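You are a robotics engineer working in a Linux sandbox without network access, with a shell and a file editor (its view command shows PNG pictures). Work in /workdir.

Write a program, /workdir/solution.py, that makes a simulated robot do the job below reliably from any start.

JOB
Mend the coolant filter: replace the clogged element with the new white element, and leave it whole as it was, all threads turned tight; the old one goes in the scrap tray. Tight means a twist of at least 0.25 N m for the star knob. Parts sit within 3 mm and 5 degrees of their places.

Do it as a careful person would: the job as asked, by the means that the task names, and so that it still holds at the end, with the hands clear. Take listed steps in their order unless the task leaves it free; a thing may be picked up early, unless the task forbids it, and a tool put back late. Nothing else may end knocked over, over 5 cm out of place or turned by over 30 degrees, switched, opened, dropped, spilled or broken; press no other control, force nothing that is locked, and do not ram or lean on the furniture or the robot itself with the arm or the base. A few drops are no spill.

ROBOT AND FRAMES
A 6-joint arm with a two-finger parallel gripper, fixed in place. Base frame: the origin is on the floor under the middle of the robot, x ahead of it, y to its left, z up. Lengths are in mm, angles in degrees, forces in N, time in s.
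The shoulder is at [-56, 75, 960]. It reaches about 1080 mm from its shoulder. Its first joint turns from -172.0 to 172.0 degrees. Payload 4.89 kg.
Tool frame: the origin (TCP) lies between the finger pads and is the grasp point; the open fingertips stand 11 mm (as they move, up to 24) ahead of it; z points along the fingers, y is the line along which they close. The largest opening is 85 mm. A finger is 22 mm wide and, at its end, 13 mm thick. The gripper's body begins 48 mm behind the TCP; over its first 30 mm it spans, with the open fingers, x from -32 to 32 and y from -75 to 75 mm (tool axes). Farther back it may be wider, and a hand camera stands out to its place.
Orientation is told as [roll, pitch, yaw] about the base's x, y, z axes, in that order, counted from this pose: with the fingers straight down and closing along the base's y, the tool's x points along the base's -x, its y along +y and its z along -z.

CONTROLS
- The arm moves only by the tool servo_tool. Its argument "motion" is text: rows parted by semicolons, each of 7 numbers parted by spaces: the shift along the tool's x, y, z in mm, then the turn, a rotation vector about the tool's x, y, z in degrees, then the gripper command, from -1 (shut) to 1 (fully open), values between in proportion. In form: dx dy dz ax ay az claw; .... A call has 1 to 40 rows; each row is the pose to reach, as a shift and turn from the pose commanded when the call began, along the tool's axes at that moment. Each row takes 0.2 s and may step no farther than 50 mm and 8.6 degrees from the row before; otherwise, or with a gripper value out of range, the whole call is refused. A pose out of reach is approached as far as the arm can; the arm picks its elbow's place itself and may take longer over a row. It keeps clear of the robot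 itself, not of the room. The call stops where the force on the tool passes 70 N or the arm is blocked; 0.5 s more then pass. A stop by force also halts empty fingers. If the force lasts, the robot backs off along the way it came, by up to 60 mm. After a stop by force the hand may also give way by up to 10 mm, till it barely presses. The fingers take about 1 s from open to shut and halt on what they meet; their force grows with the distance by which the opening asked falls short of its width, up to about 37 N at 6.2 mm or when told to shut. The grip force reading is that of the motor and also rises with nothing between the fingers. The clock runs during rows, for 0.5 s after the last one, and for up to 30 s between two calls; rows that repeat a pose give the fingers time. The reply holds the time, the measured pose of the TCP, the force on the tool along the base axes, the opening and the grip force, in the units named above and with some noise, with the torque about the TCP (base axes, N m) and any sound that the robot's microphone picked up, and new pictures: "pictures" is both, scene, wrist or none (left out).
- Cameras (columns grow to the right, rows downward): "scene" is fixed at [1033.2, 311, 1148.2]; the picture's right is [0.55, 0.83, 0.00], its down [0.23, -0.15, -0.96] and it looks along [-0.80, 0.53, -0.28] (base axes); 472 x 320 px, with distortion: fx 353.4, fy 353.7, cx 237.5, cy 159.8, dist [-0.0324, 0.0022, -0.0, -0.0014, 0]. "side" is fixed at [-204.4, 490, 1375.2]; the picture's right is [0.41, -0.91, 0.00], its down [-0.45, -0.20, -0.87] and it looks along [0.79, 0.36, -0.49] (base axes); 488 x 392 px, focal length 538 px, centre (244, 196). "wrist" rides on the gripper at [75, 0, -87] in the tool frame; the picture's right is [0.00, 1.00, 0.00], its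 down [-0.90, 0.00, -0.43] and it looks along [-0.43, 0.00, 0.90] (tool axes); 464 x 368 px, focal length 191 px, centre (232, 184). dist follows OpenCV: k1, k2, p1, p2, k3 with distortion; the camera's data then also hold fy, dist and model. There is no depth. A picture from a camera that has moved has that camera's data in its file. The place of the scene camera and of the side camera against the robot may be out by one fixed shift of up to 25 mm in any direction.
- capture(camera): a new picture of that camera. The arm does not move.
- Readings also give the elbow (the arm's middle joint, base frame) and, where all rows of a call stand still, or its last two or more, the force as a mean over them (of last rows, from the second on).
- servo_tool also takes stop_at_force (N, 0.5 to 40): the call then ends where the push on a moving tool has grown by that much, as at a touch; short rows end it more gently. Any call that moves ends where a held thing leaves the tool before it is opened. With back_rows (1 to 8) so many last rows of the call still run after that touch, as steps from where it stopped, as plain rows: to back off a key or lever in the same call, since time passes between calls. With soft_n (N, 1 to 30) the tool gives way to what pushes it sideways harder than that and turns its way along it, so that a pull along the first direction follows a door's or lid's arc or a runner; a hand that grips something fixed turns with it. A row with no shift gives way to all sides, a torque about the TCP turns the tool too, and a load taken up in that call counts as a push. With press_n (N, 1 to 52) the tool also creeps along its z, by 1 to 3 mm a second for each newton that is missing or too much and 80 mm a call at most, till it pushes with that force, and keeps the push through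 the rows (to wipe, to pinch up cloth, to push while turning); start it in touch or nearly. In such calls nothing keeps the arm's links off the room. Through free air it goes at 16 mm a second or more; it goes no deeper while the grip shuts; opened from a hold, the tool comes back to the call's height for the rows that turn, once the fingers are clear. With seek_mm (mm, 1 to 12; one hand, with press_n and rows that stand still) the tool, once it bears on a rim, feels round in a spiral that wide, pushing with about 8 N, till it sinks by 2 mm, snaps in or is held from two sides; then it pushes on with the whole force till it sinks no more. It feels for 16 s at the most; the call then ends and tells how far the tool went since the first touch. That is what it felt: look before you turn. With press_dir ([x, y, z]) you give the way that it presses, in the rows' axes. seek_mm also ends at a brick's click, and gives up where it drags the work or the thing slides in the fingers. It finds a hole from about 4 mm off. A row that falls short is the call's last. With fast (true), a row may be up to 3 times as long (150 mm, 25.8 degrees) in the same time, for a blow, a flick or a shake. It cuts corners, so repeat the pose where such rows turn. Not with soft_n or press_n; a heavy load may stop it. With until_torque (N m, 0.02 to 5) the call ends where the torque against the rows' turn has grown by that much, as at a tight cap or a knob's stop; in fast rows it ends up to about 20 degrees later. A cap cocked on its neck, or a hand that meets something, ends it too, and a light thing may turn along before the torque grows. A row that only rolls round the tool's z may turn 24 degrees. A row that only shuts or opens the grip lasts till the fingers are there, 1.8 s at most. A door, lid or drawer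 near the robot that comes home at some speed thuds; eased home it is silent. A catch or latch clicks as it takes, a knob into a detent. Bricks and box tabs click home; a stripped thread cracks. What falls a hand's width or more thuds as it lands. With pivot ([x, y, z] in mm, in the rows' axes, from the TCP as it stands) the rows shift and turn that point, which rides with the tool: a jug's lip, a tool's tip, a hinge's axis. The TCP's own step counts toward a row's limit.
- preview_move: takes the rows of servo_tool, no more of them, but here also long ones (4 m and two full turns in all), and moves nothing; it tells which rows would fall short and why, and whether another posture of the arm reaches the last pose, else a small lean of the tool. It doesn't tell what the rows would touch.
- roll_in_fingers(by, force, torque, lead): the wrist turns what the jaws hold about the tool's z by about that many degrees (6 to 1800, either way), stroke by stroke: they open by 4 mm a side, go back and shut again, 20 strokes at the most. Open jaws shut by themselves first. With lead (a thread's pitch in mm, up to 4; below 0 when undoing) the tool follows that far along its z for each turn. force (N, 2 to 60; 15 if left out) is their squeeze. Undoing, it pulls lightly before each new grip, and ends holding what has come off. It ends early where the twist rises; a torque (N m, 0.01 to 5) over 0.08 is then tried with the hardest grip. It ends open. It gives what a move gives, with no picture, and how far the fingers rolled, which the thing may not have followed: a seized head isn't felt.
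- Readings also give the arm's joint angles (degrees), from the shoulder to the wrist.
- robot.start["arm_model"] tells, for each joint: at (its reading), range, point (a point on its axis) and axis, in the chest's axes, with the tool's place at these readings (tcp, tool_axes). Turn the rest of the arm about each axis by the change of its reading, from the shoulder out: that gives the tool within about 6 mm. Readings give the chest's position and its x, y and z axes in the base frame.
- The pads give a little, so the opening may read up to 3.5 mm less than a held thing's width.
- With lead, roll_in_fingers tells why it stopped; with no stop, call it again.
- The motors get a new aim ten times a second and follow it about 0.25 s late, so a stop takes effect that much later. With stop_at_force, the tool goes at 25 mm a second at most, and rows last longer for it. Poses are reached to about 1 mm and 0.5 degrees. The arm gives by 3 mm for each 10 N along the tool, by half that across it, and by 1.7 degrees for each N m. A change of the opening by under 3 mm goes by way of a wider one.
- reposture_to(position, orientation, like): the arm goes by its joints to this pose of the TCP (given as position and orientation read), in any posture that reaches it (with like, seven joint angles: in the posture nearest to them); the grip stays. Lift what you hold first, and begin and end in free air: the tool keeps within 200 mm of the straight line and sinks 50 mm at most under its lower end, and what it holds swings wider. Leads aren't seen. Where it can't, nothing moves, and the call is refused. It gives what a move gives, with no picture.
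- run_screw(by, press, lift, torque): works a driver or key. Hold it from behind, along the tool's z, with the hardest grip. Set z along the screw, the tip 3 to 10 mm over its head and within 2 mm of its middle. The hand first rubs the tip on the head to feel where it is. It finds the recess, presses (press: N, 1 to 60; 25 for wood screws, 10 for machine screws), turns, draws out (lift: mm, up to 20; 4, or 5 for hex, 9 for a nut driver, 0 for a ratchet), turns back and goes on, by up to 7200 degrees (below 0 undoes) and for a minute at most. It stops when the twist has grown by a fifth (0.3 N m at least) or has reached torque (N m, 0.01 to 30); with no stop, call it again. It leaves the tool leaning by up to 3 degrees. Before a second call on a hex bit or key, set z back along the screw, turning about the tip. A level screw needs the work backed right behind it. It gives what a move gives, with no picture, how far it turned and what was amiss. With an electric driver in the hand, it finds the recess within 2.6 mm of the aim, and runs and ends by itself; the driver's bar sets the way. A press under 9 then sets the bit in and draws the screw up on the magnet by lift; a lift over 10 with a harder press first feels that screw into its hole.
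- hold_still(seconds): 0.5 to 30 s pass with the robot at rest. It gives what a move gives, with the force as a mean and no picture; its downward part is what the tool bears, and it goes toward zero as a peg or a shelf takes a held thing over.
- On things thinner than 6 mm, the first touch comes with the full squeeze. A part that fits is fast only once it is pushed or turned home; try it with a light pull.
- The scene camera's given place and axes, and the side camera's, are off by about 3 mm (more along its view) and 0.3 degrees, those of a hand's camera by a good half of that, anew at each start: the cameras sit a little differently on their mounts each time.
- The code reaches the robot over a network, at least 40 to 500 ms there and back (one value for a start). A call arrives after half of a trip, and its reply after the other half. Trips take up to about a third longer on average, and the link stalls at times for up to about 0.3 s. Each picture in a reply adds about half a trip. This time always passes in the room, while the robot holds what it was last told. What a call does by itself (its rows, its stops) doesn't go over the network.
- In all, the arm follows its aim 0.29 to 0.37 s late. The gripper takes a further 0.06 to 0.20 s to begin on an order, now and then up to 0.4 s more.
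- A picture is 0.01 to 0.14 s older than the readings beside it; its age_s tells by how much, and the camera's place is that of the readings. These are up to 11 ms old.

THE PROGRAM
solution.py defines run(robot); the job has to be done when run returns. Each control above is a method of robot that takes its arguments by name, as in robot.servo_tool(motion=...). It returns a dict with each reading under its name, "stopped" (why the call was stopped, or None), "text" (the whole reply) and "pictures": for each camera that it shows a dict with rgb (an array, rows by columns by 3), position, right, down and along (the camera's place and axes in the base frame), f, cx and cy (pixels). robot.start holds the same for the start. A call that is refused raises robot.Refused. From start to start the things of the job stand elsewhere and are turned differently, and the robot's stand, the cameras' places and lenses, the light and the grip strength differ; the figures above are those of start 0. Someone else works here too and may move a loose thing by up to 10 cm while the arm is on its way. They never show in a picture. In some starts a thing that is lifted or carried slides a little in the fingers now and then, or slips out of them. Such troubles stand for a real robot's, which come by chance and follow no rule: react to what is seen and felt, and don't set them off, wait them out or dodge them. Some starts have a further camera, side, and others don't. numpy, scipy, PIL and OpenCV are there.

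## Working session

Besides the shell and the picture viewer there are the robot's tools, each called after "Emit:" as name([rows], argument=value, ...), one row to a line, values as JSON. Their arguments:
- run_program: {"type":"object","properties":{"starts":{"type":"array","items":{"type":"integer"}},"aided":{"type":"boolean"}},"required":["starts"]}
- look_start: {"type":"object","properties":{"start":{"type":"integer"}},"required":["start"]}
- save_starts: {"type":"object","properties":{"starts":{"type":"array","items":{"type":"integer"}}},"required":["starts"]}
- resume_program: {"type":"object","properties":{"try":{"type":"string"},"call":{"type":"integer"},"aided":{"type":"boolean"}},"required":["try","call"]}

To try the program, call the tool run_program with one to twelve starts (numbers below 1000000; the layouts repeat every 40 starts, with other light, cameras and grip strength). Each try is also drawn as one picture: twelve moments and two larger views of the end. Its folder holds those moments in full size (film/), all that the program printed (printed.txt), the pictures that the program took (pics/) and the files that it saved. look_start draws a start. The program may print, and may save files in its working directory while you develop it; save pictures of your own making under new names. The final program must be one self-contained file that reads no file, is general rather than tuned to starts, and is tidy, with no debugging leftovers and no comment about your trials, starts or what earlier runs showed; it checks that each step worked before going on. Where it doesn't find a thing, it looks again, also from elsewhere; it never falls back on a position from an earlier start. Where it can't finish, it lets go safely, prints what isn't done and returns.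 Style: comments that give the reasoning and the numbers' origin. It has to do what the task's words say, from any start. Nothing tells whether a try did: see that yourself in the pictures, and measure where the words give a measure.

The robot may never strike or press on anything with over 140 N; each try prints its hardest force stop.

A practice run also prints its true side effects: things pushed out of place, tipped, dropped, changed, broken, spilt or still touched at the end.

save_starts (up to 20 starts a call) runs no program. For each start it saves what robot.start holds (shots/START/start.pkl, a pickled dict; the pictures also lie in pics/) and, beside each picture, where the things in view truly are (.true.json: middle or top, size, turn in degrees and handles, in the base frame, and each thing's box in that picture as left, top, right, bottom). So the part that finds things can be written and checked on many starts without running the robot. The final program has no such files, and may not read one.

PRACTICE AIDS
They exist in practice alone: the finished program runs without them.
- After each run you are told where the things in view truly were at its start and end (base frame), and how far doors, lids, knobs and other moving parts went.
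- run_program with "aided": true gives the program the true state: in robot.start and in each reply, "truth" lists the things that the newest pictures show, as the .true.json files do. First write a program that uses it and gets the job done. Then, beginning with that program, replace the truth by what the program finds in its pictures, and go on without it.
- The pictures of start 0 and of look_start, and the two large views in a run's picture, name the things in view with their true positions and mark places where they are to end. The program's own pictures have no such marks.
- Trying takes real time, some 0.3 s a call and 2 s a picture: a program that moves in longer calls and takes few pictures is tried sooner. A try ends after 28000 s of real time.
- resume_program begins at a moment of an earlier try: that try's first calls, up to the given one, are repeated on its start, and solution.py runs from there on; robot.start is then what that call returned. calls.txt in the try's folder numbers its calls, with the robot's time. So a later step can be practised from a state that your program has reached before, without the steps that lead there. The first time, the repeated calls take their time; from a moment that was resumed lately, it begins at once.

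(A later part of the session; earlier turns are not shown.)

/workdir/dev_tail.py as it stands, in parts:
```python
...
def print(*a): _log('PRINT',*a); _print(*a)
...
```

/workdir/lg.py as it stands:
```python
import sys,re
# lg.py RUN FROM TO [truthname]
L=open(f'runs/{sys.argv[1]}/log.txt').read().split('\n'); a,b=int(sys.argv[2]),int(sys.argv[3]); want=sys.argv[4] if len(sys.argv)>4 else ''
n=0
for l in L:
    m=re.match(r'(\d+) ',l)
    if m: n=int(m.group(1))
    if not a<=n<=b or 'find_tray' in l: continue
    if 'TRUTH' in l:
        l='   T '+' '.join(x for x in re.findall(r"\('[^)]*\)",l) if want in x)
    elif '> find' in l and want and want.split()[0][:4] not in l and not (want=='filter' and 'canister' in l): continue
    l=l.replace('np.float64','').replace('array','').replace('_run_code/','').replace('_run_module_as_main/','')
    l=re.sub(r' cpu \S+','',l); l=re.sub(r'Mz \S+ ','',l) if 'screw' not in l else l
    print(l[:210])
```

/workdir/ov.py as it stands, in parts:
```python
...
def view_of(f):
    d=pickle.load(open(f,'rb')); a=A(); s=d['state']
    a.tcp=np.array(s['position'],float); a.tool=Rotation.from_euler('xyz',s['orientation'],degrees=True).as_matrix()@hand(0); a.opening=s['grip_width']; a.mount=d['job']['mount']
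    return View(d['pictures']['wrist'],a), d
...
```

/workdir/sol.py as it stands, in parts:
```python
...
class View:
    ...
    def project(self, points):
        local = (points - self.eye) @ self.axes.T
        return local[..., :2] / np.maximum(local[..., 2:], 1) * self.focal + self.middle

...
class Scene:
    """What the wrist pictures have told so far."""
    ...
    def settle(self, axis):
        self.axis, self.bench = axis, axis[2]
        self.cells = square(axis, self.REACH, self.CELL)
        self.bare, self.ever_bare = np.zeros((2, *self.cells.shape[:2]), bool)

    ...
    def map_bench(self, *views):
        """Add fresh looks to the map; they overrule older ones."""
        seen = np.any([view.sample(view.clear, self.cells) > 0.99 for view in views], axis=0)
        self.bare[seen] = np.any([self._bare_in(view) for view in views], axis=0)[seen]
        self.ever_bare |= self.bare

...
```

```bash
cd /workdir && python lg.py 024_start78 0 32 filter
```

```text
1 survey/look_at/move 244.6 [314.0, 559.7, 1076.5] [0.0, 0.1, 65.6] F [0.0, -0.5, -1.1] w 85.2 
2 survey/look_at/look 245.9 [314.0, 559.7, 1076.6] [0.0, 0.0, 65.6] F [-0.03, -0.12, -0.12] w 85.2 
   T ('filter c', [332.0, 594.0, 842.0], 9)
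   > find ('canister', np.True_, 130, ([337.5, 589.3, 888.9]), 'tilt', 10, -15, 'spin', 0, True, 0.44)
   > posture ('canister', 0, 0, 'room', (64.4))
3 grip/open 251.4 [314.0, 559.6, 1076.6] [0.0, 0.0, 65.6] F [-0.43, 0.03, -0.17] w 78.4 
4 grip/travel/move 253.3 [336.9, 590.0, 944.8] [0.1, 0.2, 65.1] F [-0.6, -1.0, -0.5] w 77.9 
5 grip/travel/move 254.6 [337.5, 589.4, 926.0] [0.0, 0.0, 64.6] F [0.0, -0.1, -0.3] w 77.9 
6 grip/look 255.8 [337.5, 589.5, 925.6] [0.0, 0.0, 64.6] F [-0.01, 0.09, 0.1] w 77.9 
   T ('filter c', [332.0, 594.0, 842.0], 9)
   > find ('canister', np.True_, 12, ([337.6, 588.9, 888.9]), 'tilt', 10, -31, 'spin', 1, True, 0.46)
7 grip/open 258.3 [337.4, 589.4, 925.7] [-0.3, -0.3, 64.6] F [-0.03, 0.27, -0.2] w 85.2 
8 grip/take/move 261.5 [330.0, 595.1, 872.6] [0.2, 0.0, 49.9] F [-0.5, 0.1, -0.4] w 85.2 
9 grip/take/shut 264.2 [329.8, 594.7, 871.6] [0.2, 0.0, 49.9] F [-0.21, -0.1, 0.0] w 53.7 
10 lift/rise/move 266.5 [330.0, 594.7, 991.4] [0.2, 0.0, 49.9] F [0.0, 0.4, -1.2] w 53.7 
11 lift/check_hold/look 267.8 [330.1, 594.7, 991.5] [0.2, 0.0, 49.9] F [-0.02, -0.25, -2.15] w 53.7 
   T ('filter c', [330.0, 595.0, 952.0], 0)
   > check_hold ('canister', ([-0.6, -0. , -6.8]), (0.0), ([330.5, 595.1, 998.3]))
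12 lift/rise/move 269.4 [330.2, 594.7, 1000.7] [0.2, 0.1, 49.9] F [1.0, 0.3, -1.7] w 53.7 
13 lift/check_hold/look 270.7 [330.2, 594.8, 1001.0] [0.2, 0.0, 49.9] F [-0.26, -0.14, -1.68] w 53.7 
   T ('filter c', [330.0, 595.0, 961.0], 0)
   > check_hold ('canister', ([-0.6, -0. , -6.8]), (0.0), ([ 330.6,  595.2, 1007.8]))
   > parking_place (([200.1, 555.3, 739.6]), np.float32(65.0))
   > posture ('canister', 0, 0, 'room', (25.3))
14 carry/place_top/move 273.1 [200.5, 554.6, 1000.2] [0.3, 0.0, 75.6] F [-0.9, -1.1, -2.1] w 53.7 
15 carry/check_hold/look 274.3 [200.6, 554.7, 1000.6] [0.4, 0.0, 75.6] F [-0.01, -0.25, -2.0] w 53.7 
   T ('filter c', [200.0, 555.0, 961.0], 1)
   > check_hold ('canister', ([-0.6, -0. , -6.8]), (0.0), ([ 200.8,  555.3, 1007.4]))
16 park/place_top/move 276.8 [200.3, 554.7, 888.6] [0.4, 0.0, 75.6] F [-0.3, -0.6, 0.5] w 43.7 ['heard: thud']
PRINT The canister: it slipped out of the fingers; looking again.
17 recover/open 279.0 [200.3, 554.7, 888.1] [0.4, 0.0, 75.6] F [-0.18, 0.17, -0.1] w 60.8 
18 recover/rise/move 280.7 [200.9, 554.6, 944.4] [0.4, -0.1, 75.6] F [0.2, 0.5, 0.1] w 60.8 
19 survey/look_at/move 282.6 [190.0, 518.5, 1076.3] [-0.3, 0.1, 75.6] F [0.8, 0.6, 0.9] w 60.8 
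20 survey/look_at/look 283.8 [190.0, 518.5, 1076.4] [-0.3, 0.1, 76.1] F [0.06, -0.02, -0.02] w 60.8 
   T ('filter c', [171.0, 591.0, 768.0], 90)
   > find ('canister', np.False_, 130, ([200.5, 555.3, 895.4]), 'tilt', 0, '', 'spin', 26, True, None)
   > find ('canister', np.False_, 280, ([200.5, 555.3, 895.4]), 'tilt', 0, '', 'spin', 26, True, None)
21 survey/look_at/move 292.1 [237.4, 545.3, 1078.3] [0.1, 0.1, 165.8] F [0.6, -0.2, -0.4] w 60.8 
22 survey/look_at/look 293.3 [237.3, 545.3, 1078.4] [0.1, 0.1, 165.7] F [0.16, -0.11, -0.31] w 60.8 
   T ('filter c', [171.0, 591.0, 768.0], 90)
   > find ('canister', np.False_, 130, ([200.5, 555.3, 895.4]), 'tilt', 0, '', 'spin', 26, True, None)
   > find ('canister', np.False_, 280, ([200.5, 555.3, 895.4]), 'tilt', 0, '', 'spin', 26, True, None)
23 survey/look_at/move 302.3 [168.8, 563.4, 1077.1] [0.3, 0.2, 2.0] F [0.0, -0.3, -0.1] w 60.8 
24 survey/look_at/move 303.8 [162.7, 565.9, 1077.0] [0.1, 0.1, -14.2] F [0.4, -0.5, -0.2] w 60.8 
25 survey/look_at/look 305.0 [162.7, 565.8, 1077.0] [0.1, 0.1, -14.2] F [0.01, -0.01, -0.14] w 60.8 
   T ('filter c', [171.0, 591.0, 768.0], 90)
   > find ('canister', np.False_, 130, ([200.5, 555.3, 895.4]), 'tilt', 0, '', 'spin', 26, True, None)
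   > find ('canister', np.False_, 280, ([200.5, 555.3, 895.4]), 'tilt', 0, '', 'spin', 26, True, None)
   > find_anyhow ('canister', np.True_, 1188, ([138.2, 626.1, 767.3]), 'foot', ([171.3, 592.7, 739.6]), 'tilt', 90, 135, 'spin', 45, [0.25, 0.4, 0.34])
26 examine/look_at/move 320.1 [162.9, 551.0, 948.0] [-0.2, -9.9, 79.3] F [0.4, -1.1, 0.4] w 60.8 
27 examine/look_at/look 321.4 [162.9, 551.0, 947.9] [-0.2, -9.8, 79.2] F [0.04, 0.09, -0.24] w 60.8 
   T ('filter c', [171.0, 591.0, 768.0], 90)
28 examine/look_at/move 325.9 [211.2, 606.3, 948.5] [-0.4, -10.1, -160.5] F [-0.9, 0.0, -0.2] w 60.8 
29 examine/look_at/look 327.1 [211.1, 606.2, 948.4] [-0.4, -10.1, -160.6] F [0.15, -0.23, -0.13] w 60.8 
   T ('filter c', [171.0, 591.0, 768.0], 90)
30 examine/look_at/move 332.5 [161.5, 615.7, 948.3] [0.0, -10.0, 33.9] F [-0.4, -0.3, 0.6] w 60.8 
31 examine/look_at/move 335.4 [139.6, 620.3, 948.1] [0.0, -10.0, -40.3] F [-0.2, 0.4, -0.6] w 60.8 
32 examine/look_at/look 336.6 [139.7, 620.2, 948.0] [0.0, -10.0, -40.2] F [0.14, 0.13, 0.09] w 60.8 
   T ('filter c', [171.0, 591.0, 768.0], 90)
   > find_anyhow ('canister', np.True_, 225, ([137.2, 625.1, 767.4]), 'foot', ([170.8, 592.3, 739.6]), 'tilt', 90, 136, 'spin', 46, [0.38, 0.3, 0.34])
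```

```bash
cd /workdir && cat lg2.py; cat exp_slip.py; python lg2.py 023_start79 filter 30
```

```text
import sys,re
# lg2.py RUN : the story after the first PRINT
L=open(f'runs/{sys.argv[1]}/log.txt').read().split('\n'); want=sys.argv[2]; lim=int(sys.argv[3]) if len(sys.argv)>3 else 99
n=0; on=False; T=''; k=0
for l in L:
    m=re.match(r'(\d+) ',l)
    if m: n=int(m.group(1))
    if 'TRUTH' in l: T=' '.join(x for x in re.findall(r"\('[^)]*\)",l) if want in x)
    if 'SABOT' in l: on=True
    if not on: continue
    w='canister' if want=='filter' else want
    if 'PRINT' in l or ('find_anyhow' in l and w in l) or (('posture' in l or 'check_hold' in l) and w in l and l.startswith('   >')) or 'take/shut' in l:
        l=l.replace('np.float64','').replace('array','').replace('np.','').replace("'",'')
        if 'take/shut' in l: l='shut w'+l.split(' w ')[1]
        print(n,l[:170].strip(),('T'+T[12:]) if 'anyhow' in l or 'check_hold' in l else ''); k+=1
        if k>=lim: break


# ======== experiment: let one part fall while it is carried
_carry=Job.carry
def _sab(self,foot,yaws,lean):
    if not hasattr(self,'rng'):
        self.rng=np.random.default_rng(int(self.robot.start['pictures']['wrist']['rgb'].astype(int).sum())%100000)
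        self.nc=0; self.when=int(self.rng.choice(WHEN))
    self.nc+=1
    if self.nc==self.when:
        arm=self.arm; part=self.held; rng=self.rng
        spot=self.scene.parking_place(part,40,arm.foot,self.scene.axis)
        self.place_top(at_height(spot,part.top[2]))
        for _ in range(30):
            tool=hand(arm.bearing(spot)+rng.uniform(-100,100),-rng.uniform(42,55))
            z=self.scene.bench+(rng.uniform(70,170) if part is self.knob else part.height+rng.uniform(15,40))
            if arm.reaches(at_height(spot,z),tool) and arm.reaches(at_height(spot,arm.tcp[2]),tool): break
        else: tool=arm.tool
        arm.move(at_height(spot,arm.tcp[2]),tool); arm.move(at_height(spot,z),tool); self.follow()
        arm.open(85); print('SABOTAGE',part.name,spot.round())
        part.frame=turn(UP*part.spin); part.top=spot+UP*(part.height+170)
        self.robot.hold_still(seconds=1)
        raise Mishap('it slipped out of the fingers')
    return _carry(self,foot,yaws,lean)
Job.carry=_sab
WHEN=[2,3,4,4,5,6]
159 PRINT SABOTAGE canister [ 725. -325.  740.] 
160 PRINT The canister: it slipped out of the fingers; looking again. 
168 > find_anyhow (canister, True_, 918, ([ 650.9, -430.9,  767.5]), foot, ([ 606.4, -415.7,  739.7]), tilt, 90, -19, spin, 71, [0.34, 0.3, 0.18]) cpu 10.7 T [668.0, -447.0, 786.0], 123)
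175 > find_anyhow (canister, False_, 139, ([ 650.9, -430.9,  767.5]), foot, ([ 606.4, -415.7,  739.7]), tilt, 90, -19, spin, 71, None) cpu 3.4 T [668.0, -447.0, 786.0], 123)
177 > find_anyhow (canister, True_, 2505, ([ 693.1, -460.4,  771.2]), foot, ([ 647.4, -449.8,  739.7]), tilt, 88, -13, spin, 76, [0.38, 0.24, 0.18]) cpu 11.5 T [668.0, -447.0, 786.0], 123)
184 > find_anyhow (canister, False_, 225, ([ 693.1, -460.4,  771.2]), foot, ([ 647.4, -449.8,  739.7]), tilt, 88, -13, spin, 76, None) cpu 4.3 T [668.0, -447.0, 786.0], 123)
186 > find_anyhow (canister, True_, 1377, ([ 651.4, -432.2,  767. ]), foot, ([ 606.8, -417.8,  739.7]), tilt, 95, -18, spin, 73, [0.1, 0.5, 0.36]) cpu 12.5 T [668.0, -447.0, 786.0], 123)
193 > find_anyhow (canister, False_, 143, ([ 651.4, -432.2,  767. ]), foot, ([ 606.8, -417.8,  739.7]), tilt, 95, -18, spin, 73, None) cpu 3.3 T [668.0, -447.0, 786.0], 123)
195 > find_anyhow (canister, True_, 2283, ([ 653.2, -432.9,  767. ]), foot, ([ 608.3, -419.5,  739.7]), tilt, 94, -17, spin, 75, [0.08, 0.1, 0.54]) cpu 7.9 T [668.0, -447.0, 786.0], 123)
202 > find_anyhow (canister, False_, 143, ([ 653.2, -432.9,  767. ]), foot, ([ 608.3, -419.5,  739.7]), tilt, 94, -17, spin, 75, None) cpu 3.4 T [668.0, -447.0, 786.0], 123)
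204 > find_anyhow (canister, False_, 2271, ([ 653.2, -432.9,  767. ]), foot, ([ 608.3, -419.5,  739.7]), tilt, 94, -17, spin, 75, None) cpu 6.9 T [668.0, -447.0, 786.0], 123)
204 PRINT Stopped, as the canister was not found. Not done: fit the canister, tighten the knob, check that the clogged element is still in the tray. 
```

```bash
cd /workdir && python lg2.py 023_start81 white 150 | grep -vE "look_at/|find \('(star|can|clog)" | cut -c1-190 | head -90
```

```text
152 PRINT SABOTAGE white element [460. 595. 740.] 
153 PRINT The white element: it slipped out of the fingers; looking again. 
161 > find_anyhow (white element, True_, 2097, ([491.5, 549.2, 759.4]), foot, ([471.3, 579. , 739.5]), tilt, 90, -56, spin, 34, [0.39, 0.31, 0.47]) cpu 7.0 T [471.0, 580.0, 760.0], 90)
168 > find_anyhow (white element, True_, 225, ([490.7, 550. , 759.4]), foot, ([470.5, 579.8, 739.5]), tilt, 90, -56, spin, 34, [0.49, 0.34, 0.37]) cpu 2.8 T [471.0, 580.0, 760.0], 90)
168 > posture (white element, -111, -8, room, (12.0)) cpu 0.1 
173 shut w38.8 
175 > check_hold (white element, ([-35.5,   0. ,  14. ]), (-97.8), ([488.7, 551.1, 987.6])) cpu 0.2 T [468.0, 581.0, 988.0], 90)
175 > posture (white element, -110, -8, room, (8.0)) cpu 0.0 
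177 > check_hold (white element, ([-35.5,   0. ,  14. ]), (-97.8), ([400.6, 562.7, 984.4])) cpu 0.2 T [376.0, 590.0, 985.0], 90)
180 > check_hold (white element, ([-35.5,   0. ,  14. ]), (-97.8), ([398.7, 562.2, 759.2])) cpu 0.2 T [374.0, 589.0, 760.0], 90)
190 > find_anyhow (white element, True_, 2827, ([398.6, 560.7, 759.4]), foot, ([374.3, 587.3, 739.5]), tilt, 90, -48, spin, 42, [0.38, 0.28, 0.48]) cpu 10.3 T [373.0, 588.0, 760.0], 90)
197 > find_anyhow (white element, True_, 225, ([397.7, 561.8, 759.4]), foot, ([373.5, 588.5, 739.5]), tilt, 90, -48, spin, 42, [0.53, 0.31, 0.32]) cpu 2.8 T [373.0, 588.0, 760.0], 90)
197 > posture (white element, -110, -8, room, (10.6)) cpu 0.1 
201 shut w38.5 
203 > check_hold (white element, ([-38. ,  -0. ,  15.8]), (-97.8), ([399.1, 562.2, 984.7])) cpu 0.2 T [375.0, 589.0, 985.0], 90)
203 > posture (white element, 70, -8, room, (1.0)) cpu 0.1 
206 > check_hold (white element, ([-38. ,  -0. ,  15.8]), (-97.8), ([449.3, 624.2, 986.3])) cpu 0.2 T [471.0, 593.0, 988.0], 92)
209 > check_hold (white element, ([-38. ,  -0. ,  15.8]), (-97.8), ([450.1, 624.8, 759.1])) cpu 0.2 T [473.0, 593.0, 761.0], 92)
219 > find_anyhow (white element, True_, 2749, ([451.1, 622. , 759.4]), foot, ([472.1, 592.7, 739.5]), tilt, 90, 126, spin, 36, [0.33, 0.31, 0.5]) cpu 11.7 T [473.0, 593.0, 759.0], 90)
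226 > find_anyhow (white element, True_, 225, ([452. , 622.6, 759.4]), foot, ([472.7, 593.2, 739.5]), tilt, 90, 125, spin, -145, [0.5, 0.36, 0.4]) cpu 2.8 T [473.0, 593.0, 759.0], 90)
226 > posture (white element, 70, 0, room, (7.7)) cpu 0.1 
231 shut w38.3 
233 > check_hold (white element, ([-35.9,  -0. ,  12.1]), (-89.8), ([451.2, 623.2, 984.8])) cpu 0.2 T [472.0, 594.0, 985.0], 90)
233 > posture (white element, 70, 0, room, (8.0)) cpu 0.0 
235 > check_hold (white element, ([-35.9,  -0. ,  12.1]), (-89.8), ([351.1, 620.8, 986.1])) cpu 0.2 T [375.0, 594.0, 986.0], 90)
238 > check_hold (white element, ([-35.9,  -0. ,  12.1]), (-89.8), ([352.6, 622.1, 759.5])) cpu 0.2 T [377.0, 595.0, 759.0], 90)
248 > find_anyhow (white element, True_, 3465, ([352.9, 622.5, 759.4]), foot, ([376.9, 595.7, 739.5]), tilt, 90, 132, spin, 42, [0.32, 0.32, 0.5]) cpu 13.0 T [377.0, 595.0, 759.0], 90)
255 > find_anyhow (white element, True_, 225, ([352.5, 621.8, 759.4]), foot, ([376.9, 595.3, 739.5]), tilt, 90, 133, spin, -137, [0.55, 0.35, 0.34]) cpu 2.9 T [377.0, 595.0, 759.0], 90)
255 > posture (white element, 71, 0, room, (10.9)) cpu 0.1 
260 shut w38.5 
262 > check_hold (white element, ([-36. ,  -0. ,  10.7]), (-89.7), ([352.9, 619.7, 986. ])) cpu 0.2 T [377.0, 594.0, 986.0], 90)
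262 > posture (white element, 70, 0, room, (1.0)) cpu 0.1 
264 > check_hold (white element, ([-36. ,  -0. ,  10.7]), (-89.7), ([450.1, 623.8, 984.2])) cpu 0.2 T [471.0, 595.0, 984.0], 90)
267 > check_hold (white element, ([-36. ,  -0. ,  10.7]), (-89.7), ([448.2, 624.3, 759.4])) cpu 0.2 T [469.0, 595.0, 759.0], 90)
277 > find_anyhow (white element, True_, 2941, ([448. , 625.2, 759.3]), foot, ([467.9, 595.2, 739.5]), tilt, 90, 124, spin, 34, [0.32, 0.37, 0.5]) cpu 12.5 T [469.0, 595.0, 759.0], 90)
284 > find_anyhow (white element, True_, 225, ([447.9, 624.9, 759.4]), foot, ([468.3, 595.2, 739.5]), tilt, 90, 125, spin, -145, [0.48, 0.35, 0.38]) cpu 3.5 T [469.0, 595.0, 759.0], 90)
284 > posture (white element, 69, -8, room, (7.0)) cpu 0.1 
289 shut w38.3 
291 > check_hold (white element, ([-35.6,  -0. ,  15.6]), (-97.9), ([447. , 624.8, 985. ])) cpu 0.2 T [468.0, 595.0, 985.0], 90)
291 > posture (white element, 70, -8, room, (7.0)) cpu 0.0 
293 > check_hold (white element, ([-35.6,  -0. ,  15.6]), (-97.9), ([315.1, 621.7, 986.1])) cpu 0.2 T [341.0, 596.0, 986.0], 90)
296 > check_hold (white element, ([-35.6,  -0. ,  15.6]), (-97.9), ([313.7, 620.5, 759.6])) cpu 0.2 T [339.0, 595.0, 759.0], 90)
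306 > find_anyhow (white element, True_, 3956, ([314.4, 619.8, 759.4]), foot, ([339.5, 594. , 739.5]), tilt, 90, 134, spin, 44, [0.36, 0.3, 0.5]) cpu 14.5 T [339.0, 595.0, 759.0], 90)
313 > find_anyhow (white element, True_, 225, ([313.8, 620.2, 759.4]), foot, ([339.3, 594.8, 739.5]), tilt, 90, 135, spin, -135, [0.53, 0.35, 0.31]) cpu 3.1 T [339.0, 595.0, 759.0], 90)
313 > posture (white element, 70, 0, room, (7.0)) cpu 0.1 
318 shut w39.0 
320 > check_hold (white element, ([-38.8,  -0. ,  11.6]), (-89.9), ([311.1, 619. , 985.6])) cpu 0.2 T [336.0, 594.0, 986.0], 90)
320 > posture (white element, 70, 0, room, (2.0)) cpu 0.0 
322 > check_hold (white element, ([-38.8,  -0. ,  11.6]), (-89.9), ([439.6, 624.9, 984.7])) cpu 0.2 T [461.0, 596.0, 984.0], 90)
325 > check_hold (white element, ([-38.8,  -0. ,  11.6]), (-89.9), ([437.3, 623.4, 759.5])) cpu 0.2 T [458.0, 594.0, 759.0], 90)
335 > find_anyhow (white element, True_, 2910, ([437.4, 624.3, 759.4]), foot, ([458.3, 594.9, 739.5]), tilt, 90, 125, spin, 35, [0.34, 0.35, 0.52]) cpu 12.5 T [459.0, 595.0, 759.0], 90)
342 > find_anyhow (white element, True_, 225, ([438. , 623.8, 759.4]), foot, ([459.4, 594.8, 739.5]), tilt, 90, 126, spin, -144, [0.52, 0.37, 0.37]) cpu 3.6 T [459.0, 595.0, 759.0], 90)
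342 > posture (white element, 70, 0, room, (5.0)) cpu 0.1 
347 shut w38.5 
349 > check_hold (white element, ([-36.3,   0. ,  12. ]), (-90.2), ([438.1, 624.3, 984.5])) cpu 0.2 T [459.0, 595.0, 978.0], 90)
349 > posture (white element, 70, 0, room, (7.0)) cpu 0.0 
351 > check_hold (white element, ([-36.3,   0. ,  12. ]), (-90.2), ([344.6, 621.3, 986.1])) cpu 0.2 T [369.0, 595.0, 980.0], 90)
354 > check_hold (white element, ([-36.3,   0. ,  12. ]), (-90.2), ([346. , 619.6, 765.2])) cpu 0.2 T [370.0, 593.0, 759.0], 90)
364 > find_anyhow (white element, True_, 3902, ([344.7, 619.6, 759.5]), foot, ([369.3, 593.4, 739.5]), tilt, 90, 133, spin, 43, [0.3, 0.35, 0.5]) cpu 14.6 T [371.0, 593.0, 759.0], 90)
371 > find_anyhow (white element, True_, 225, ([346.7, 621. , 759.4]), foot, ([370.3, 593.8, 739.5]), tilt, 90, 131, spin, -139, [0.51, 0.33, 0.35]) cpu 3.1 T [371.0, 593.0, 759.0], 90)
371 > posture (white element, 69, 0, room, (7.0)) cpu 0.1 
376 shut w38.7 
378 > check_hold (white element, ([-36.5,   0. ,  11.6]), (-89.9), ([348.3, 620. , 984.8])) cpu 0.2 T [372.0, 592.0, 985.0], 90)
378 > posture (white element, 90, 0, room, (-2.0)) cpu 0.0 
380 > check_hold (white element, ([-36.5,   0. ,  11.6]), (-89.9), ([434.3, 614.8, 985.1])) cpu 0.2 T [465.0, 594.0, 985.0], 90)
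383 > check_hold (white element, ([-36.5,   0. ,  11.6]), (-89.9), ([434.9, 615. , 759.4])) cpu 0.2 T [465.0, 594.0, 759.0], 90)
393 > find_anyhow (white element, True_, 3187, ([434.8, 615.7, 759.4]), foot, ([464.1, 594.7, 739.5]), tilt, 90, 144, spin, 54, [0.34, 0.4, 0.51]) cpu 14.2 T [465.0, 594.0, 759.0], 90)
400 > find_anyhow (white element, True_, 225, ([436. , 614.4, 759.4]), foot, ([465.8, 594.1, 739.5]), tilt, 90, 146, spin, -124, [0.54, 0.39, 0.35]) cpu 2.8 T [465.0, 594.0, 759.0], 90)
400 > posture (white element, 90, -8, room, (1.0)) cpu 0.1 
405 shut w38.3 
407 > check_hold (white element, ([-35.8,  -0. ,  14.7]), (-97.8), ([437.2, 612.5, 986.1])) cpu 0.2 T [466.0, 593.0, 986.0], 90)
407 > posture (white element, 70, -8, room, (6.4)) cpu 0.1 
409 > check_hold (white element, ([-35.8,  -0. ,  14.7]), (-97.8), ([309.5, 622. , 986.4])) cpu 0.2 T [335.0, 597.0, 986.0], 90)
412 > check_hold (white element, ([-35.8,  -0. ,  14.7]), (-97.8), ([309.4, 620.2, 760.1])) cpu 0.2 T [337.0, 593.0, 761.0], 86)
414 PRINT Stopped, as 10 attempts with the white element failed. Not done: fit the white element, fit the canister, tighten the knob, check that the clogged element is still 
```

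```bash
cd /workdir && ls runs/023_start81/*.pkl | sed -n 30,60p | tr '\n' ' '; cat > t20.py <<'E'
from ov import *
import glob
run='runs/023_start81'
fs=sorted(glob.glob(run+'/[0-9]*_look_at.pkl'))
sc=Scene(); ims=[]
for f in fs:
    n=int(f.split('/')[-1][:3])
    if not 182<=n<=197: continue
    v,d=view_of(f); j=d['job']
    if sc.axis is None: sc.settle(j['axis']); sc.tint=j['tint']; sc.tray=j['tray']
    sc.map_bench(v); ims.append(np.uint8(v.rgb)); print(n)
m=cv2.resize(np.uint8(sc.bare[::-1])*255,(368,368),interpolation=cv2.INTER_NEAREST)
ims=ims[:3]
cv2.imwrite('v/m.png',np.hstack(ims+[np.dstack([m]*3)])[...,::-1]); print(sc.axis,sc.tray)
E
python t20.py
```

```text
runs/023_start81/133_check_hold.pkl runs/023_start81/135_check_hold.pkl runs/023_start81/138_scrap_clogged.pkl runs/023_start81/141_look_at.pkl runs/023_start81/144_grip.pkl runs/023_start81/148_check_hold.pkl runs/023_start81/156_look_at.pkl runs/023_start81/158_look_at.pkl runs/023_start81/161_look_at.pkl runs/023_start81/163_look_at.pkl runs/023_start81/165_look_at.pkl runs/023_start81/168_look_at.pkl runs/023_start81/175_check_hold.pkl runs/023_start81/177_check_hold.pkl runs/023_start81/180_check_hold.pkl runs/023_start81/185_look_at.pkl runs/023_start81/187_look_at.pkl runs/023_start81/190_look_at.pkl runs/023_start81/192_look_at.pkl runs/023_start81/194_look_at.pkl runs/023_start81/197_look_at.pkl runs/023_start81/203_check_hold.pkl runs/023_start81/206_check_hold.pkl runs/023_start81/209_check_hold.pkl runs/023_start81/214_look_at.pkl runs/023_start81/216_look_at.pkl runs/023_start81/219_look_at.pkl runs/023_start81/221_look_at.pkl runs/023_start81/223_look_at.pkl runs/023_start81/226_look_at.pkl runs/023_start81/233_check_hold.pkl 185
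187
190
192
194
197
[380.24365909 694.89885849 739.52158616] [553.67012977 709.90304871 739.52158616]
```

View /workdir/v/m.png

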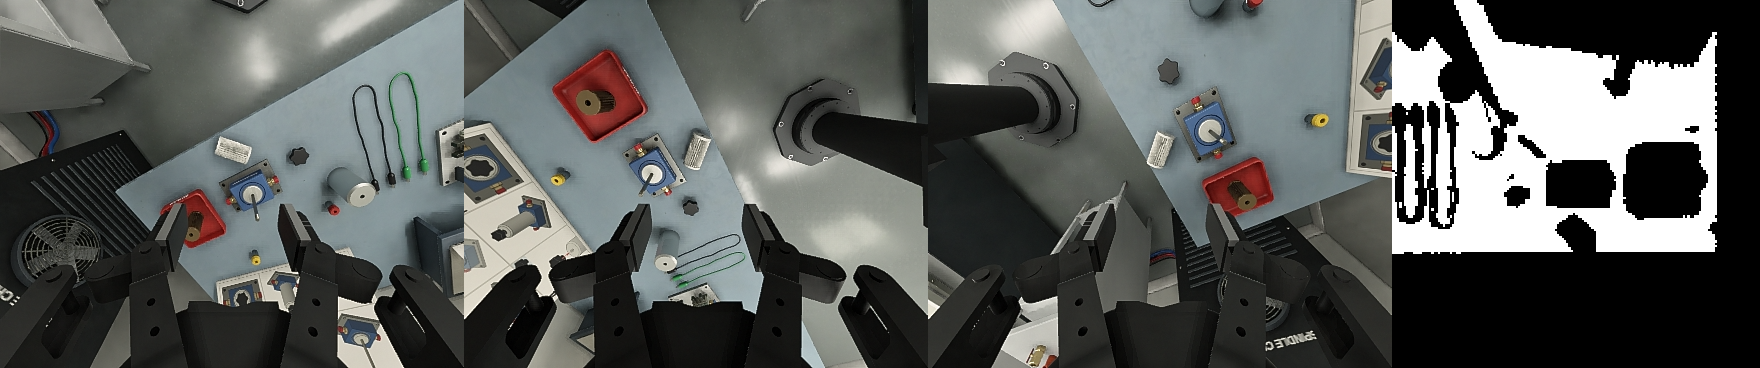

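```bash
cd /workdir && python lg2.py 023_start82 filter 40 | cut -c1-200; python lg.py 023_start82 60 110 filter | grep -E "take/move" | cut -c1-220
```

```text
95 PRINT SABOTAGE canister [515. 545. 739.] 
96 PRINT The canister: it slipped out of the fingers; looking again. 
104 > find_anyhow (canister, True_, 2430, ([595.2, 586.1, 766.7]), foot, ([596.4, 539.2, 738.9]), tilt, 90, 91, spin, 1, [0.19, 0.27, 0.26]) cpu 6.9 T [535.0, 560.0, 767.0], 90)
111 > find_anyhow (canister, False_, 225, ([595.2, 586.1, 766.7]), foot, ([596.4, 539.2, 738.9]), tilt, 90, 91, spin, 1, None) cpu 3.3 T [535.0, 560.0, 767.0], 90)
113 > find_anyhow (canister, True_, 2885, ([555.5, 581.6, 766.7]), foot, ([545.1, 535.8, 738.9]), tilt, 90, 77, spin, 167, [0.1, 0.27, 0.18]) cpu 8.2 T [535.0, 560.0, 767.0], 90)
120 > find_anyhow (canister, True_, 225, ([488.7, 569.5, 766.6]), foot, ([534.6, 559.6, 738.9]), tilt, 90, 168, spin, -103, [0.27, 0.35, 0.26]) cpu 2.6 T [535.0, 560.0, 767.0], 90)
128 shut w40.0 
147 shut w39.7 
169 > find_anyhow (canister, True_, 2543, ([604.9, 586.9, 766.6]), foot, ([605.1, 539.9, 738.9]), tilt, 90, 90, spin, 0, [0.18, 0.33, 0.29]) cpu 8.0 T [535.0, 560.0, 767.0], 90)
176 > find_anyhow (canister, False_, 225, ([604.9, 586.9, 766.6]), foot, ([605.1, 539.9, 738.9]), tilt, 90, 90, spin, 0, None) cpu 3.5 T [535.0, 560.0, 767.0], 90)
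178 > find_anyhow (canister, False_, 3007, ([604.9, 586.9, 766.6]), foot, ([605.1, 539.9, 738.9]), tilt, 90, 90, spin, 0, None) cpu 9.3 T [535.0, 560.0, 767.0], 90)
180 > find_anyhow (canister, True_, 2570, ([614.1, 589.9, 766.6]), foot, ([612.9, 542.9, 738.9]), tilt, 90, 89, spin, -105, [0.29, 0.02, 0.25]) cpu 9.0 T [535.0, 560.0, 767.0], 90)
187 > find_anyhow (canister, False_, 225, ([614.1, 589.9, 766.6]), foot, ([612.9, 542.9, 738.9]), tilt, 90, 89, spin, -105, None) cpu 3.5 T [535.0, 560.0, 767.0], 90)
189 > find_anyhow (canister, False_, 3007, ([614.1, 589.9, 766.6]), foot, ([612.9, 542.9, 738.9]), tilt, 90, 89, spin, -105, None) cpu 8.8 T [535.0, 560.0, 767.0], 90)
191 > find_anyhow (canister, True_, 1630, ([584.7, 548.2, 766.6]), foot, ([538.9, 558.5, 738.9]), tilt, 90, -13, spin, -103, [0.26, 0.19, 0.32]) cpu 10.5 T [535.0, 560.0, 767.0], 90)
198 > find_anyhow (canister, True_, 207, ([584.8, 548.1, 766.6]), foot, ([539. , 558.5, 738.9]), tilt, 90, -13, spin, -103, [0.3, 0.17, 0.19]) cpu 3.5 T [535.0, 560.0, 767.0], 90)
198 > posture (canister, -62, 0, room, (7.4)) cpu 0.1 
202 PRINT The canister: the open hand touched something; looking again. 
210 > find_anyhow (canister, True_, 2617, ([608.8, 491.4, 766.5]), foot, ([607.8, 538.4, 738.9]), tilt, 91, -89, spin, -178, [0.1, 0.4, 0.37]) cpu 8.6 T [535.0, 560.0, 767.0], 90)
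217 > find_anyhow (canister, False_, 225, ([608.8, 491.4, 766.5]), foot, ([607.8, 538.4, 738.9]), tilt, 91, -89, spin, -178, None) cpu 3.7 T [535.0, 560.0, 767.0], 90)
219 > find_anyhow (canister, False_, 3068, ([608.8, 491.4, 766.5]), foot, ([607.8, 538.4, 738.9]), tilt, 91, -89, spin, -178, None) cpu 10.4 T [535.0, 560.0, 767.0], 90)
221 > find_anyhow (canister, True_, 2618, ([765.2, 666.6, 766.7]), foot, ([739.6, 706. , 738.9]), tilt, 90, -57, spin, -147, [0.4, 0.38, -0.02]) cpu 9.6 T [535.0, 560.0, 767.0], 90)
223 > find_anyhow (canister, True_, 225, ([785.8, 687.4, 766.7]), foot, ([760.9, 727.3, 738.9]), tilt, 90, -58, spin, -148, [0.33]) cpu 2.0 T [535.0, 560.0, 767.0], 90)
223 PRINT The canister: the hand cannot get there; looking again. 
226 PRINT Looking for the canister: no pose gives that view. 
226 PRINT Looking for the canister: no pose gives that view. 
230 > find_anyhow (canister, True_, 2866, ([602.6, 590. , 766.6]), foot, ([602.4, 543. , 738.9]), tilt, 90, 90, spin, 0, [0.26, 0.02, 0.39]) cpu 10.4 T [535.0, 560.0, 767.0], 90)
237 > find_anyhow (canister, False_, 225, ([602.6, 590. , 766.6]), foot, ([602.4, 543. , 738.9]), tilt, 90, 90, spin, 0, None) cpu 3.7 T [535.0, 560.0, 767.0], 90)
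239 > find_anyhow (canister, False_, 3157, ([602.6, 590. , 766.6]), foot, ([602.4, 543. , 738.9]), tilt, 90, 90, spin, 0, None) cpu 9.9 T [535.0, 560.0, 767.0], 90)
241 > find_anyhow (canister, True_, 2003, ([488.8, 570.3, 766.7]), foot, ([534.7, 560.1, 738.9]), tilt, 90, 168, spin, 79, [0.27, 0.18, 0.28]) cpu 12.1 T [535.0, 560.0, 767.0], 90)
248 > find_anyhow (canister, True_, 203, ([488.4, 568.4, 766.7]), foot, ([534.5, 559.5, 738.9]), tilt, 90, 169, spin, -101, [0.23, 0.37, 0.18]) cpu 4.4 T [535.0, 560.0, 767.0], 90)
248 > posture (canister, 120, -16, room, (7.2)) cpu 0.1 
252 PRINT The canister: the open hand touched something; looking again. 
260 > find_anyhow (canister, True_, 2760, ([616.8, 587.1, 767.2]), foot, ([616.3, 540.1, 738.9]), tilt, 90, 89, spin, -1, [0.17, 0.34, 0.33]) cpu 7.5 T [535.0, 560.0, 767.0], 90)
267 > find_anyhow (canister, False_, 225, ([616.8, 587.1, 767.2]), foot, ([616.3, 540.1, 738.9]), tilt, 90, 89, spin, -1, None) cpu 3.3 T [535.0, 560.0, 767.0], 90)
269 > find_anyhow (canister, False_, 3218, ([616.8, 587.1, 767.2]), foot, ([616.3, 540.1, 738.9]), tilt, 90, 89, spin, -1, None) cpu 11.7 T [535.0, 560.0, 767.0], 90)
271 > find_anyhow (canister, True_, 2673, ([602.3, 590. , 766.4]), foot, ([601.7, 543. , 738.9]), tilt, 92, 89, spin, -96, [0.38, 0.02, 0.22]) cpu 8.8 T [535.0, 560.0, 767.0], 90)
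278 > find_anyhow (canister, False_, 225, ([602.3, 590. , 766.4]), foot, ([601.7, 543. , 738.9]), tilt, 92, 89, spin, -96, None) cpu 3.7 T [535.0, 560.0, 767.0], 90)
280 > find_anyhow (canister, True_, 3237, ([488.5, 569.2, 766.6]), foot, ([534.4, 559.1, 738.9]), tilt, 90, 168, spin, 78, [0.16, 0.3, 0.14]) cpu 10.4 T [535.0, 560.0, 767.0], 90)
287 > find_anyhow (canister, True_, 212, ([488.8, 569.1, 766.6]), foot, ([534.8, 559.4, 738.9]), tilt, 90, 168, spin, -102, [0.24, 0.35, 0.2]) cpu 3.8 T [535.0, 560.0, 767.0], 90)
88 grip/take/move 181.4 [429.3, 644.2, 858.2] [-0.4, -0.2, 60.4] F [-0.5, 0.1, 0.0] w 78.4 
```

```bash
cd /workdir && cat t17.py; ls runs/023_start82/*.pkl | sed -n 14,40p | xargs -n1 basename | tr '\n' ' '; ls runs/023_start79/*.pkl | sed -n 33,70p | xargs -n1 basename | tr '\n' ' '
```

```text
# replay examine() fits offline
from ov import *
import glob,re,time
np.set_printoptions(suppress=True,precision=1,linewidth=200)
NM={'canister':'filter canister'}
for run in sys.argv[1:]:
    L=open(f'runs/{run}/log.txt').read().split('\n'); looks=[]; k=0
    for l in L:
        m=re.match(r'(\d+) examine/look_at/look',l)
        if m: looks.append(int(m.group(1)))
        m=re.search(r"find_anyhow \('([^']*)', \S+ 225, .*?'foot', array\((\[[^]]*\])\), 'tilt', (\d+), ([^,]*)",l)
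        if m and looks:
            vs=[view_of(f'runs/{run}/{n:03d}_look_at.pkl') for n in looks]; looks=[]; d=vs[0][1]; j=d['job']; k+=1
            if k>5: break
            sc=Scene(); sc.settle(j['axis']); sc.tint=j['tint']; sc.tray=j['tray']; sc.bare[:]=True
            p=[p for p in sc.parts if p.name==m.group(1)][0]; p.upset=True; V=[v for v,_ in vs]; t=time.time()
            feet=sc.footholds(p,np.array(eval(m.group(2))),21)
            fits=sorted([(round(s,2),tilt,int(heading(f[:,2])),(top-f[:,2]*p.height/2).round(1)) for tilt in (0,*p.rests) for s,top,f in sc._fits(V,p,feet,tilt)],key=lambda x:-x[0])
            T=[t for t in d['truth'] if t['name']==NM.get(p.name,p.name)][0]
            print(run,p.name[:5],'T',T['centre'],T.get('tilt'),'was',m.group(3),m.group(4),'| now',*[f'{a:.2f} {b} {c} {e}' for a,b,c,e in fits[:3]],'%.0fs'%(time.time()-t))
077_check_hold.pkl 080__run_code.pkl 083_look_at.pkl 087_grip.pkl 091_check_hold.pkl 099_look_at.pkl 101_look_at.pkl 104_look_at.pkl 106_look_at.pkl 108_look_at.pkl 111_look_at.pkl 113_look_at.pkl 115_look_at.pkl 117_look_at.pkl 120_look_at.pkl 122_look_at.pkl 126_grip.pkl 130_check_hold.pkl 132_check_hold.pkl 134_check_hold.pkl 136_check_hold.pkl 139_scrap_clogged.pkl 142_look_at.pkl 145_grip.pkl 149_check_hold.pkl 151_check_hold.pkl 154_check_hold.pkl 133_check_hold.pkl 136__run_code.pkl 137_seated.pkl 140_look_at.pkl 144_grip.pkl 147_look_at.pkl 150_grip.pkl 154_check_hold.pkl 163_look_at.pkl 165_look_at.pkl 168_look_at.pkl 170_look_at.pkl 172_look_at.pkl 175_look_at.pkl 177_look_at.pkl 179_look_at.pkl 181_look_at.pkl 184_look_at.pkl 186_look_at.pkl 188_look_at.pkl 190_look_at.pkl 193_look_at.pkl 195_look_at.pkl 197_look_at.pkl 199_look_at.pkl 202_look_at.pkl 204_look_at.pkl start.pkl 
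```

```bash
cd /workdir && python lg.py 023_start82 198 203 filter | cut -c1-200; python lg.py 023_start82 248 252 filter | cut -c1-200;  cat > t21.py <<'E'
from ov import *
ims=[]
for run,ns,pt in (('023_start82',(115,117,120),(535,560,767)),('023_start79',(179,181,184),(668,-447,786))):
    row=[]
    for n in ns:
        v,d=view_of(f'runs/{run}/{n:03d}_look_at.pkl')
        im=cv2.resize(np.uint8(v.rgb),None,fx=3,fy=3,interpolation=cv2.INTER_CUBIC)
        c=(v.project(np.array([pt],float))[0]+.5)*3
        row.append(cv2.getRectSubPix(im,(520,440),(float(c[0]),float(c[1]))))
    ims.append(np.hstack(row))
cv2.imwrite('v/m.png',np.vstack(ims)[...,::-1])
E
python t21.py
```

```text
198 examine/look_at/look 533.9 [525.4, 597.8, 946.8] [0.3, -10.2, -70.5] F [-0.05, 0.2, 0.32] w 62.1 
   T ('filter c', [535.0, 560.0, 767.0], 90)
   > find_anyhow ('canister', np.True_, 207, ([584.8, 548.1, 766.6]), 'foot', ([539. , 558.5, 738.9]), 'tilt', 90, -13, 'spin', -103, [0.3, 0.17, 0.19])
   > posture ('canister', -62, 0, 'room', (7.4))
199 grip_fallen/open 539.0 [525.4, 597.8, 946.8] [0.3, -10.2, -70.5] F [-0.08, -0.17, -0.07] w 77.8 
200 grip_fallen/travel/move 541.5 [538.4, 557.6, 943.0] [-0.1, 0.2, -12.9] F [-0.6, 0.0, 0.0] w 77.6 
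201 grip_fallen/travel/move 542.9 [539.1, 557.8, 828.3] [-0.3, 0.2, -13.1] F [0.4, 0.7, 0.3] w 78.0 
202 grip_fallen/take/move 545.8 [539.6, 559.7, 783.0] [0.6, 0.1, -12.6] F [-0.2, -0.8, 3.1] w 78.0 ['stopped in row 2: the force on the tool changed by as much a']
PRINT The canister: the open hand touched something; looking again.
203 recover/rise/move 548.3 [538.4, 560.6, 942.4] [0.4, 0.1, -12.6] F [0.0, -0.6, 0.1] w 78.0 
248 examine/look_at/look 756.5 [521.3, 600.3, 946.5] [0.1, -10.0, -70.3] F [0.26, -0.11, -0.15] w 78.0 
   T ('filter c', [535.0, 560.0, 767.0], 90)
   > find_anyhow ('canister', np.True_, 203, ([488.4, 568.4, 766.7]), 'foot', ([534.5, 559.5, 738.9]), 'tilt', 90, 169, 'spin', -101, [0.23, 0.37, 0.18])
   > posture ('canister', 120, -16, 'room', (7.2))
249 grip_fallen/travel/move 766.0 [531.5, 572.6, 945.0] [0.2, -13.7, 89.4] F [-0.5, -0.1, 0.7] w 78.0 
250 grip_fallen/travel/move 768.7 [536.6, 559.2, 944.0] [0.0, -16.0, 169.2] F [0.5, 0.4, -0.5] w 78.0 
251 grip_fallen/travel/move 770.0 [537.8, 557.3, 827.4] [0.1, -16.2, 169.2] F [0.5, -0.5, 0.2] w 78.0 
252 grip_fallen/take/move 772.9 [537.8, 559.7, 783.7] [-0.1, -16.1, 168.7] F [0.0, -0.7, 2.2] w 78.0 ['stopped in row 2: the force on the tool changed by as much a']
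PRINT The canister: the open hand touched something; looking again.
```

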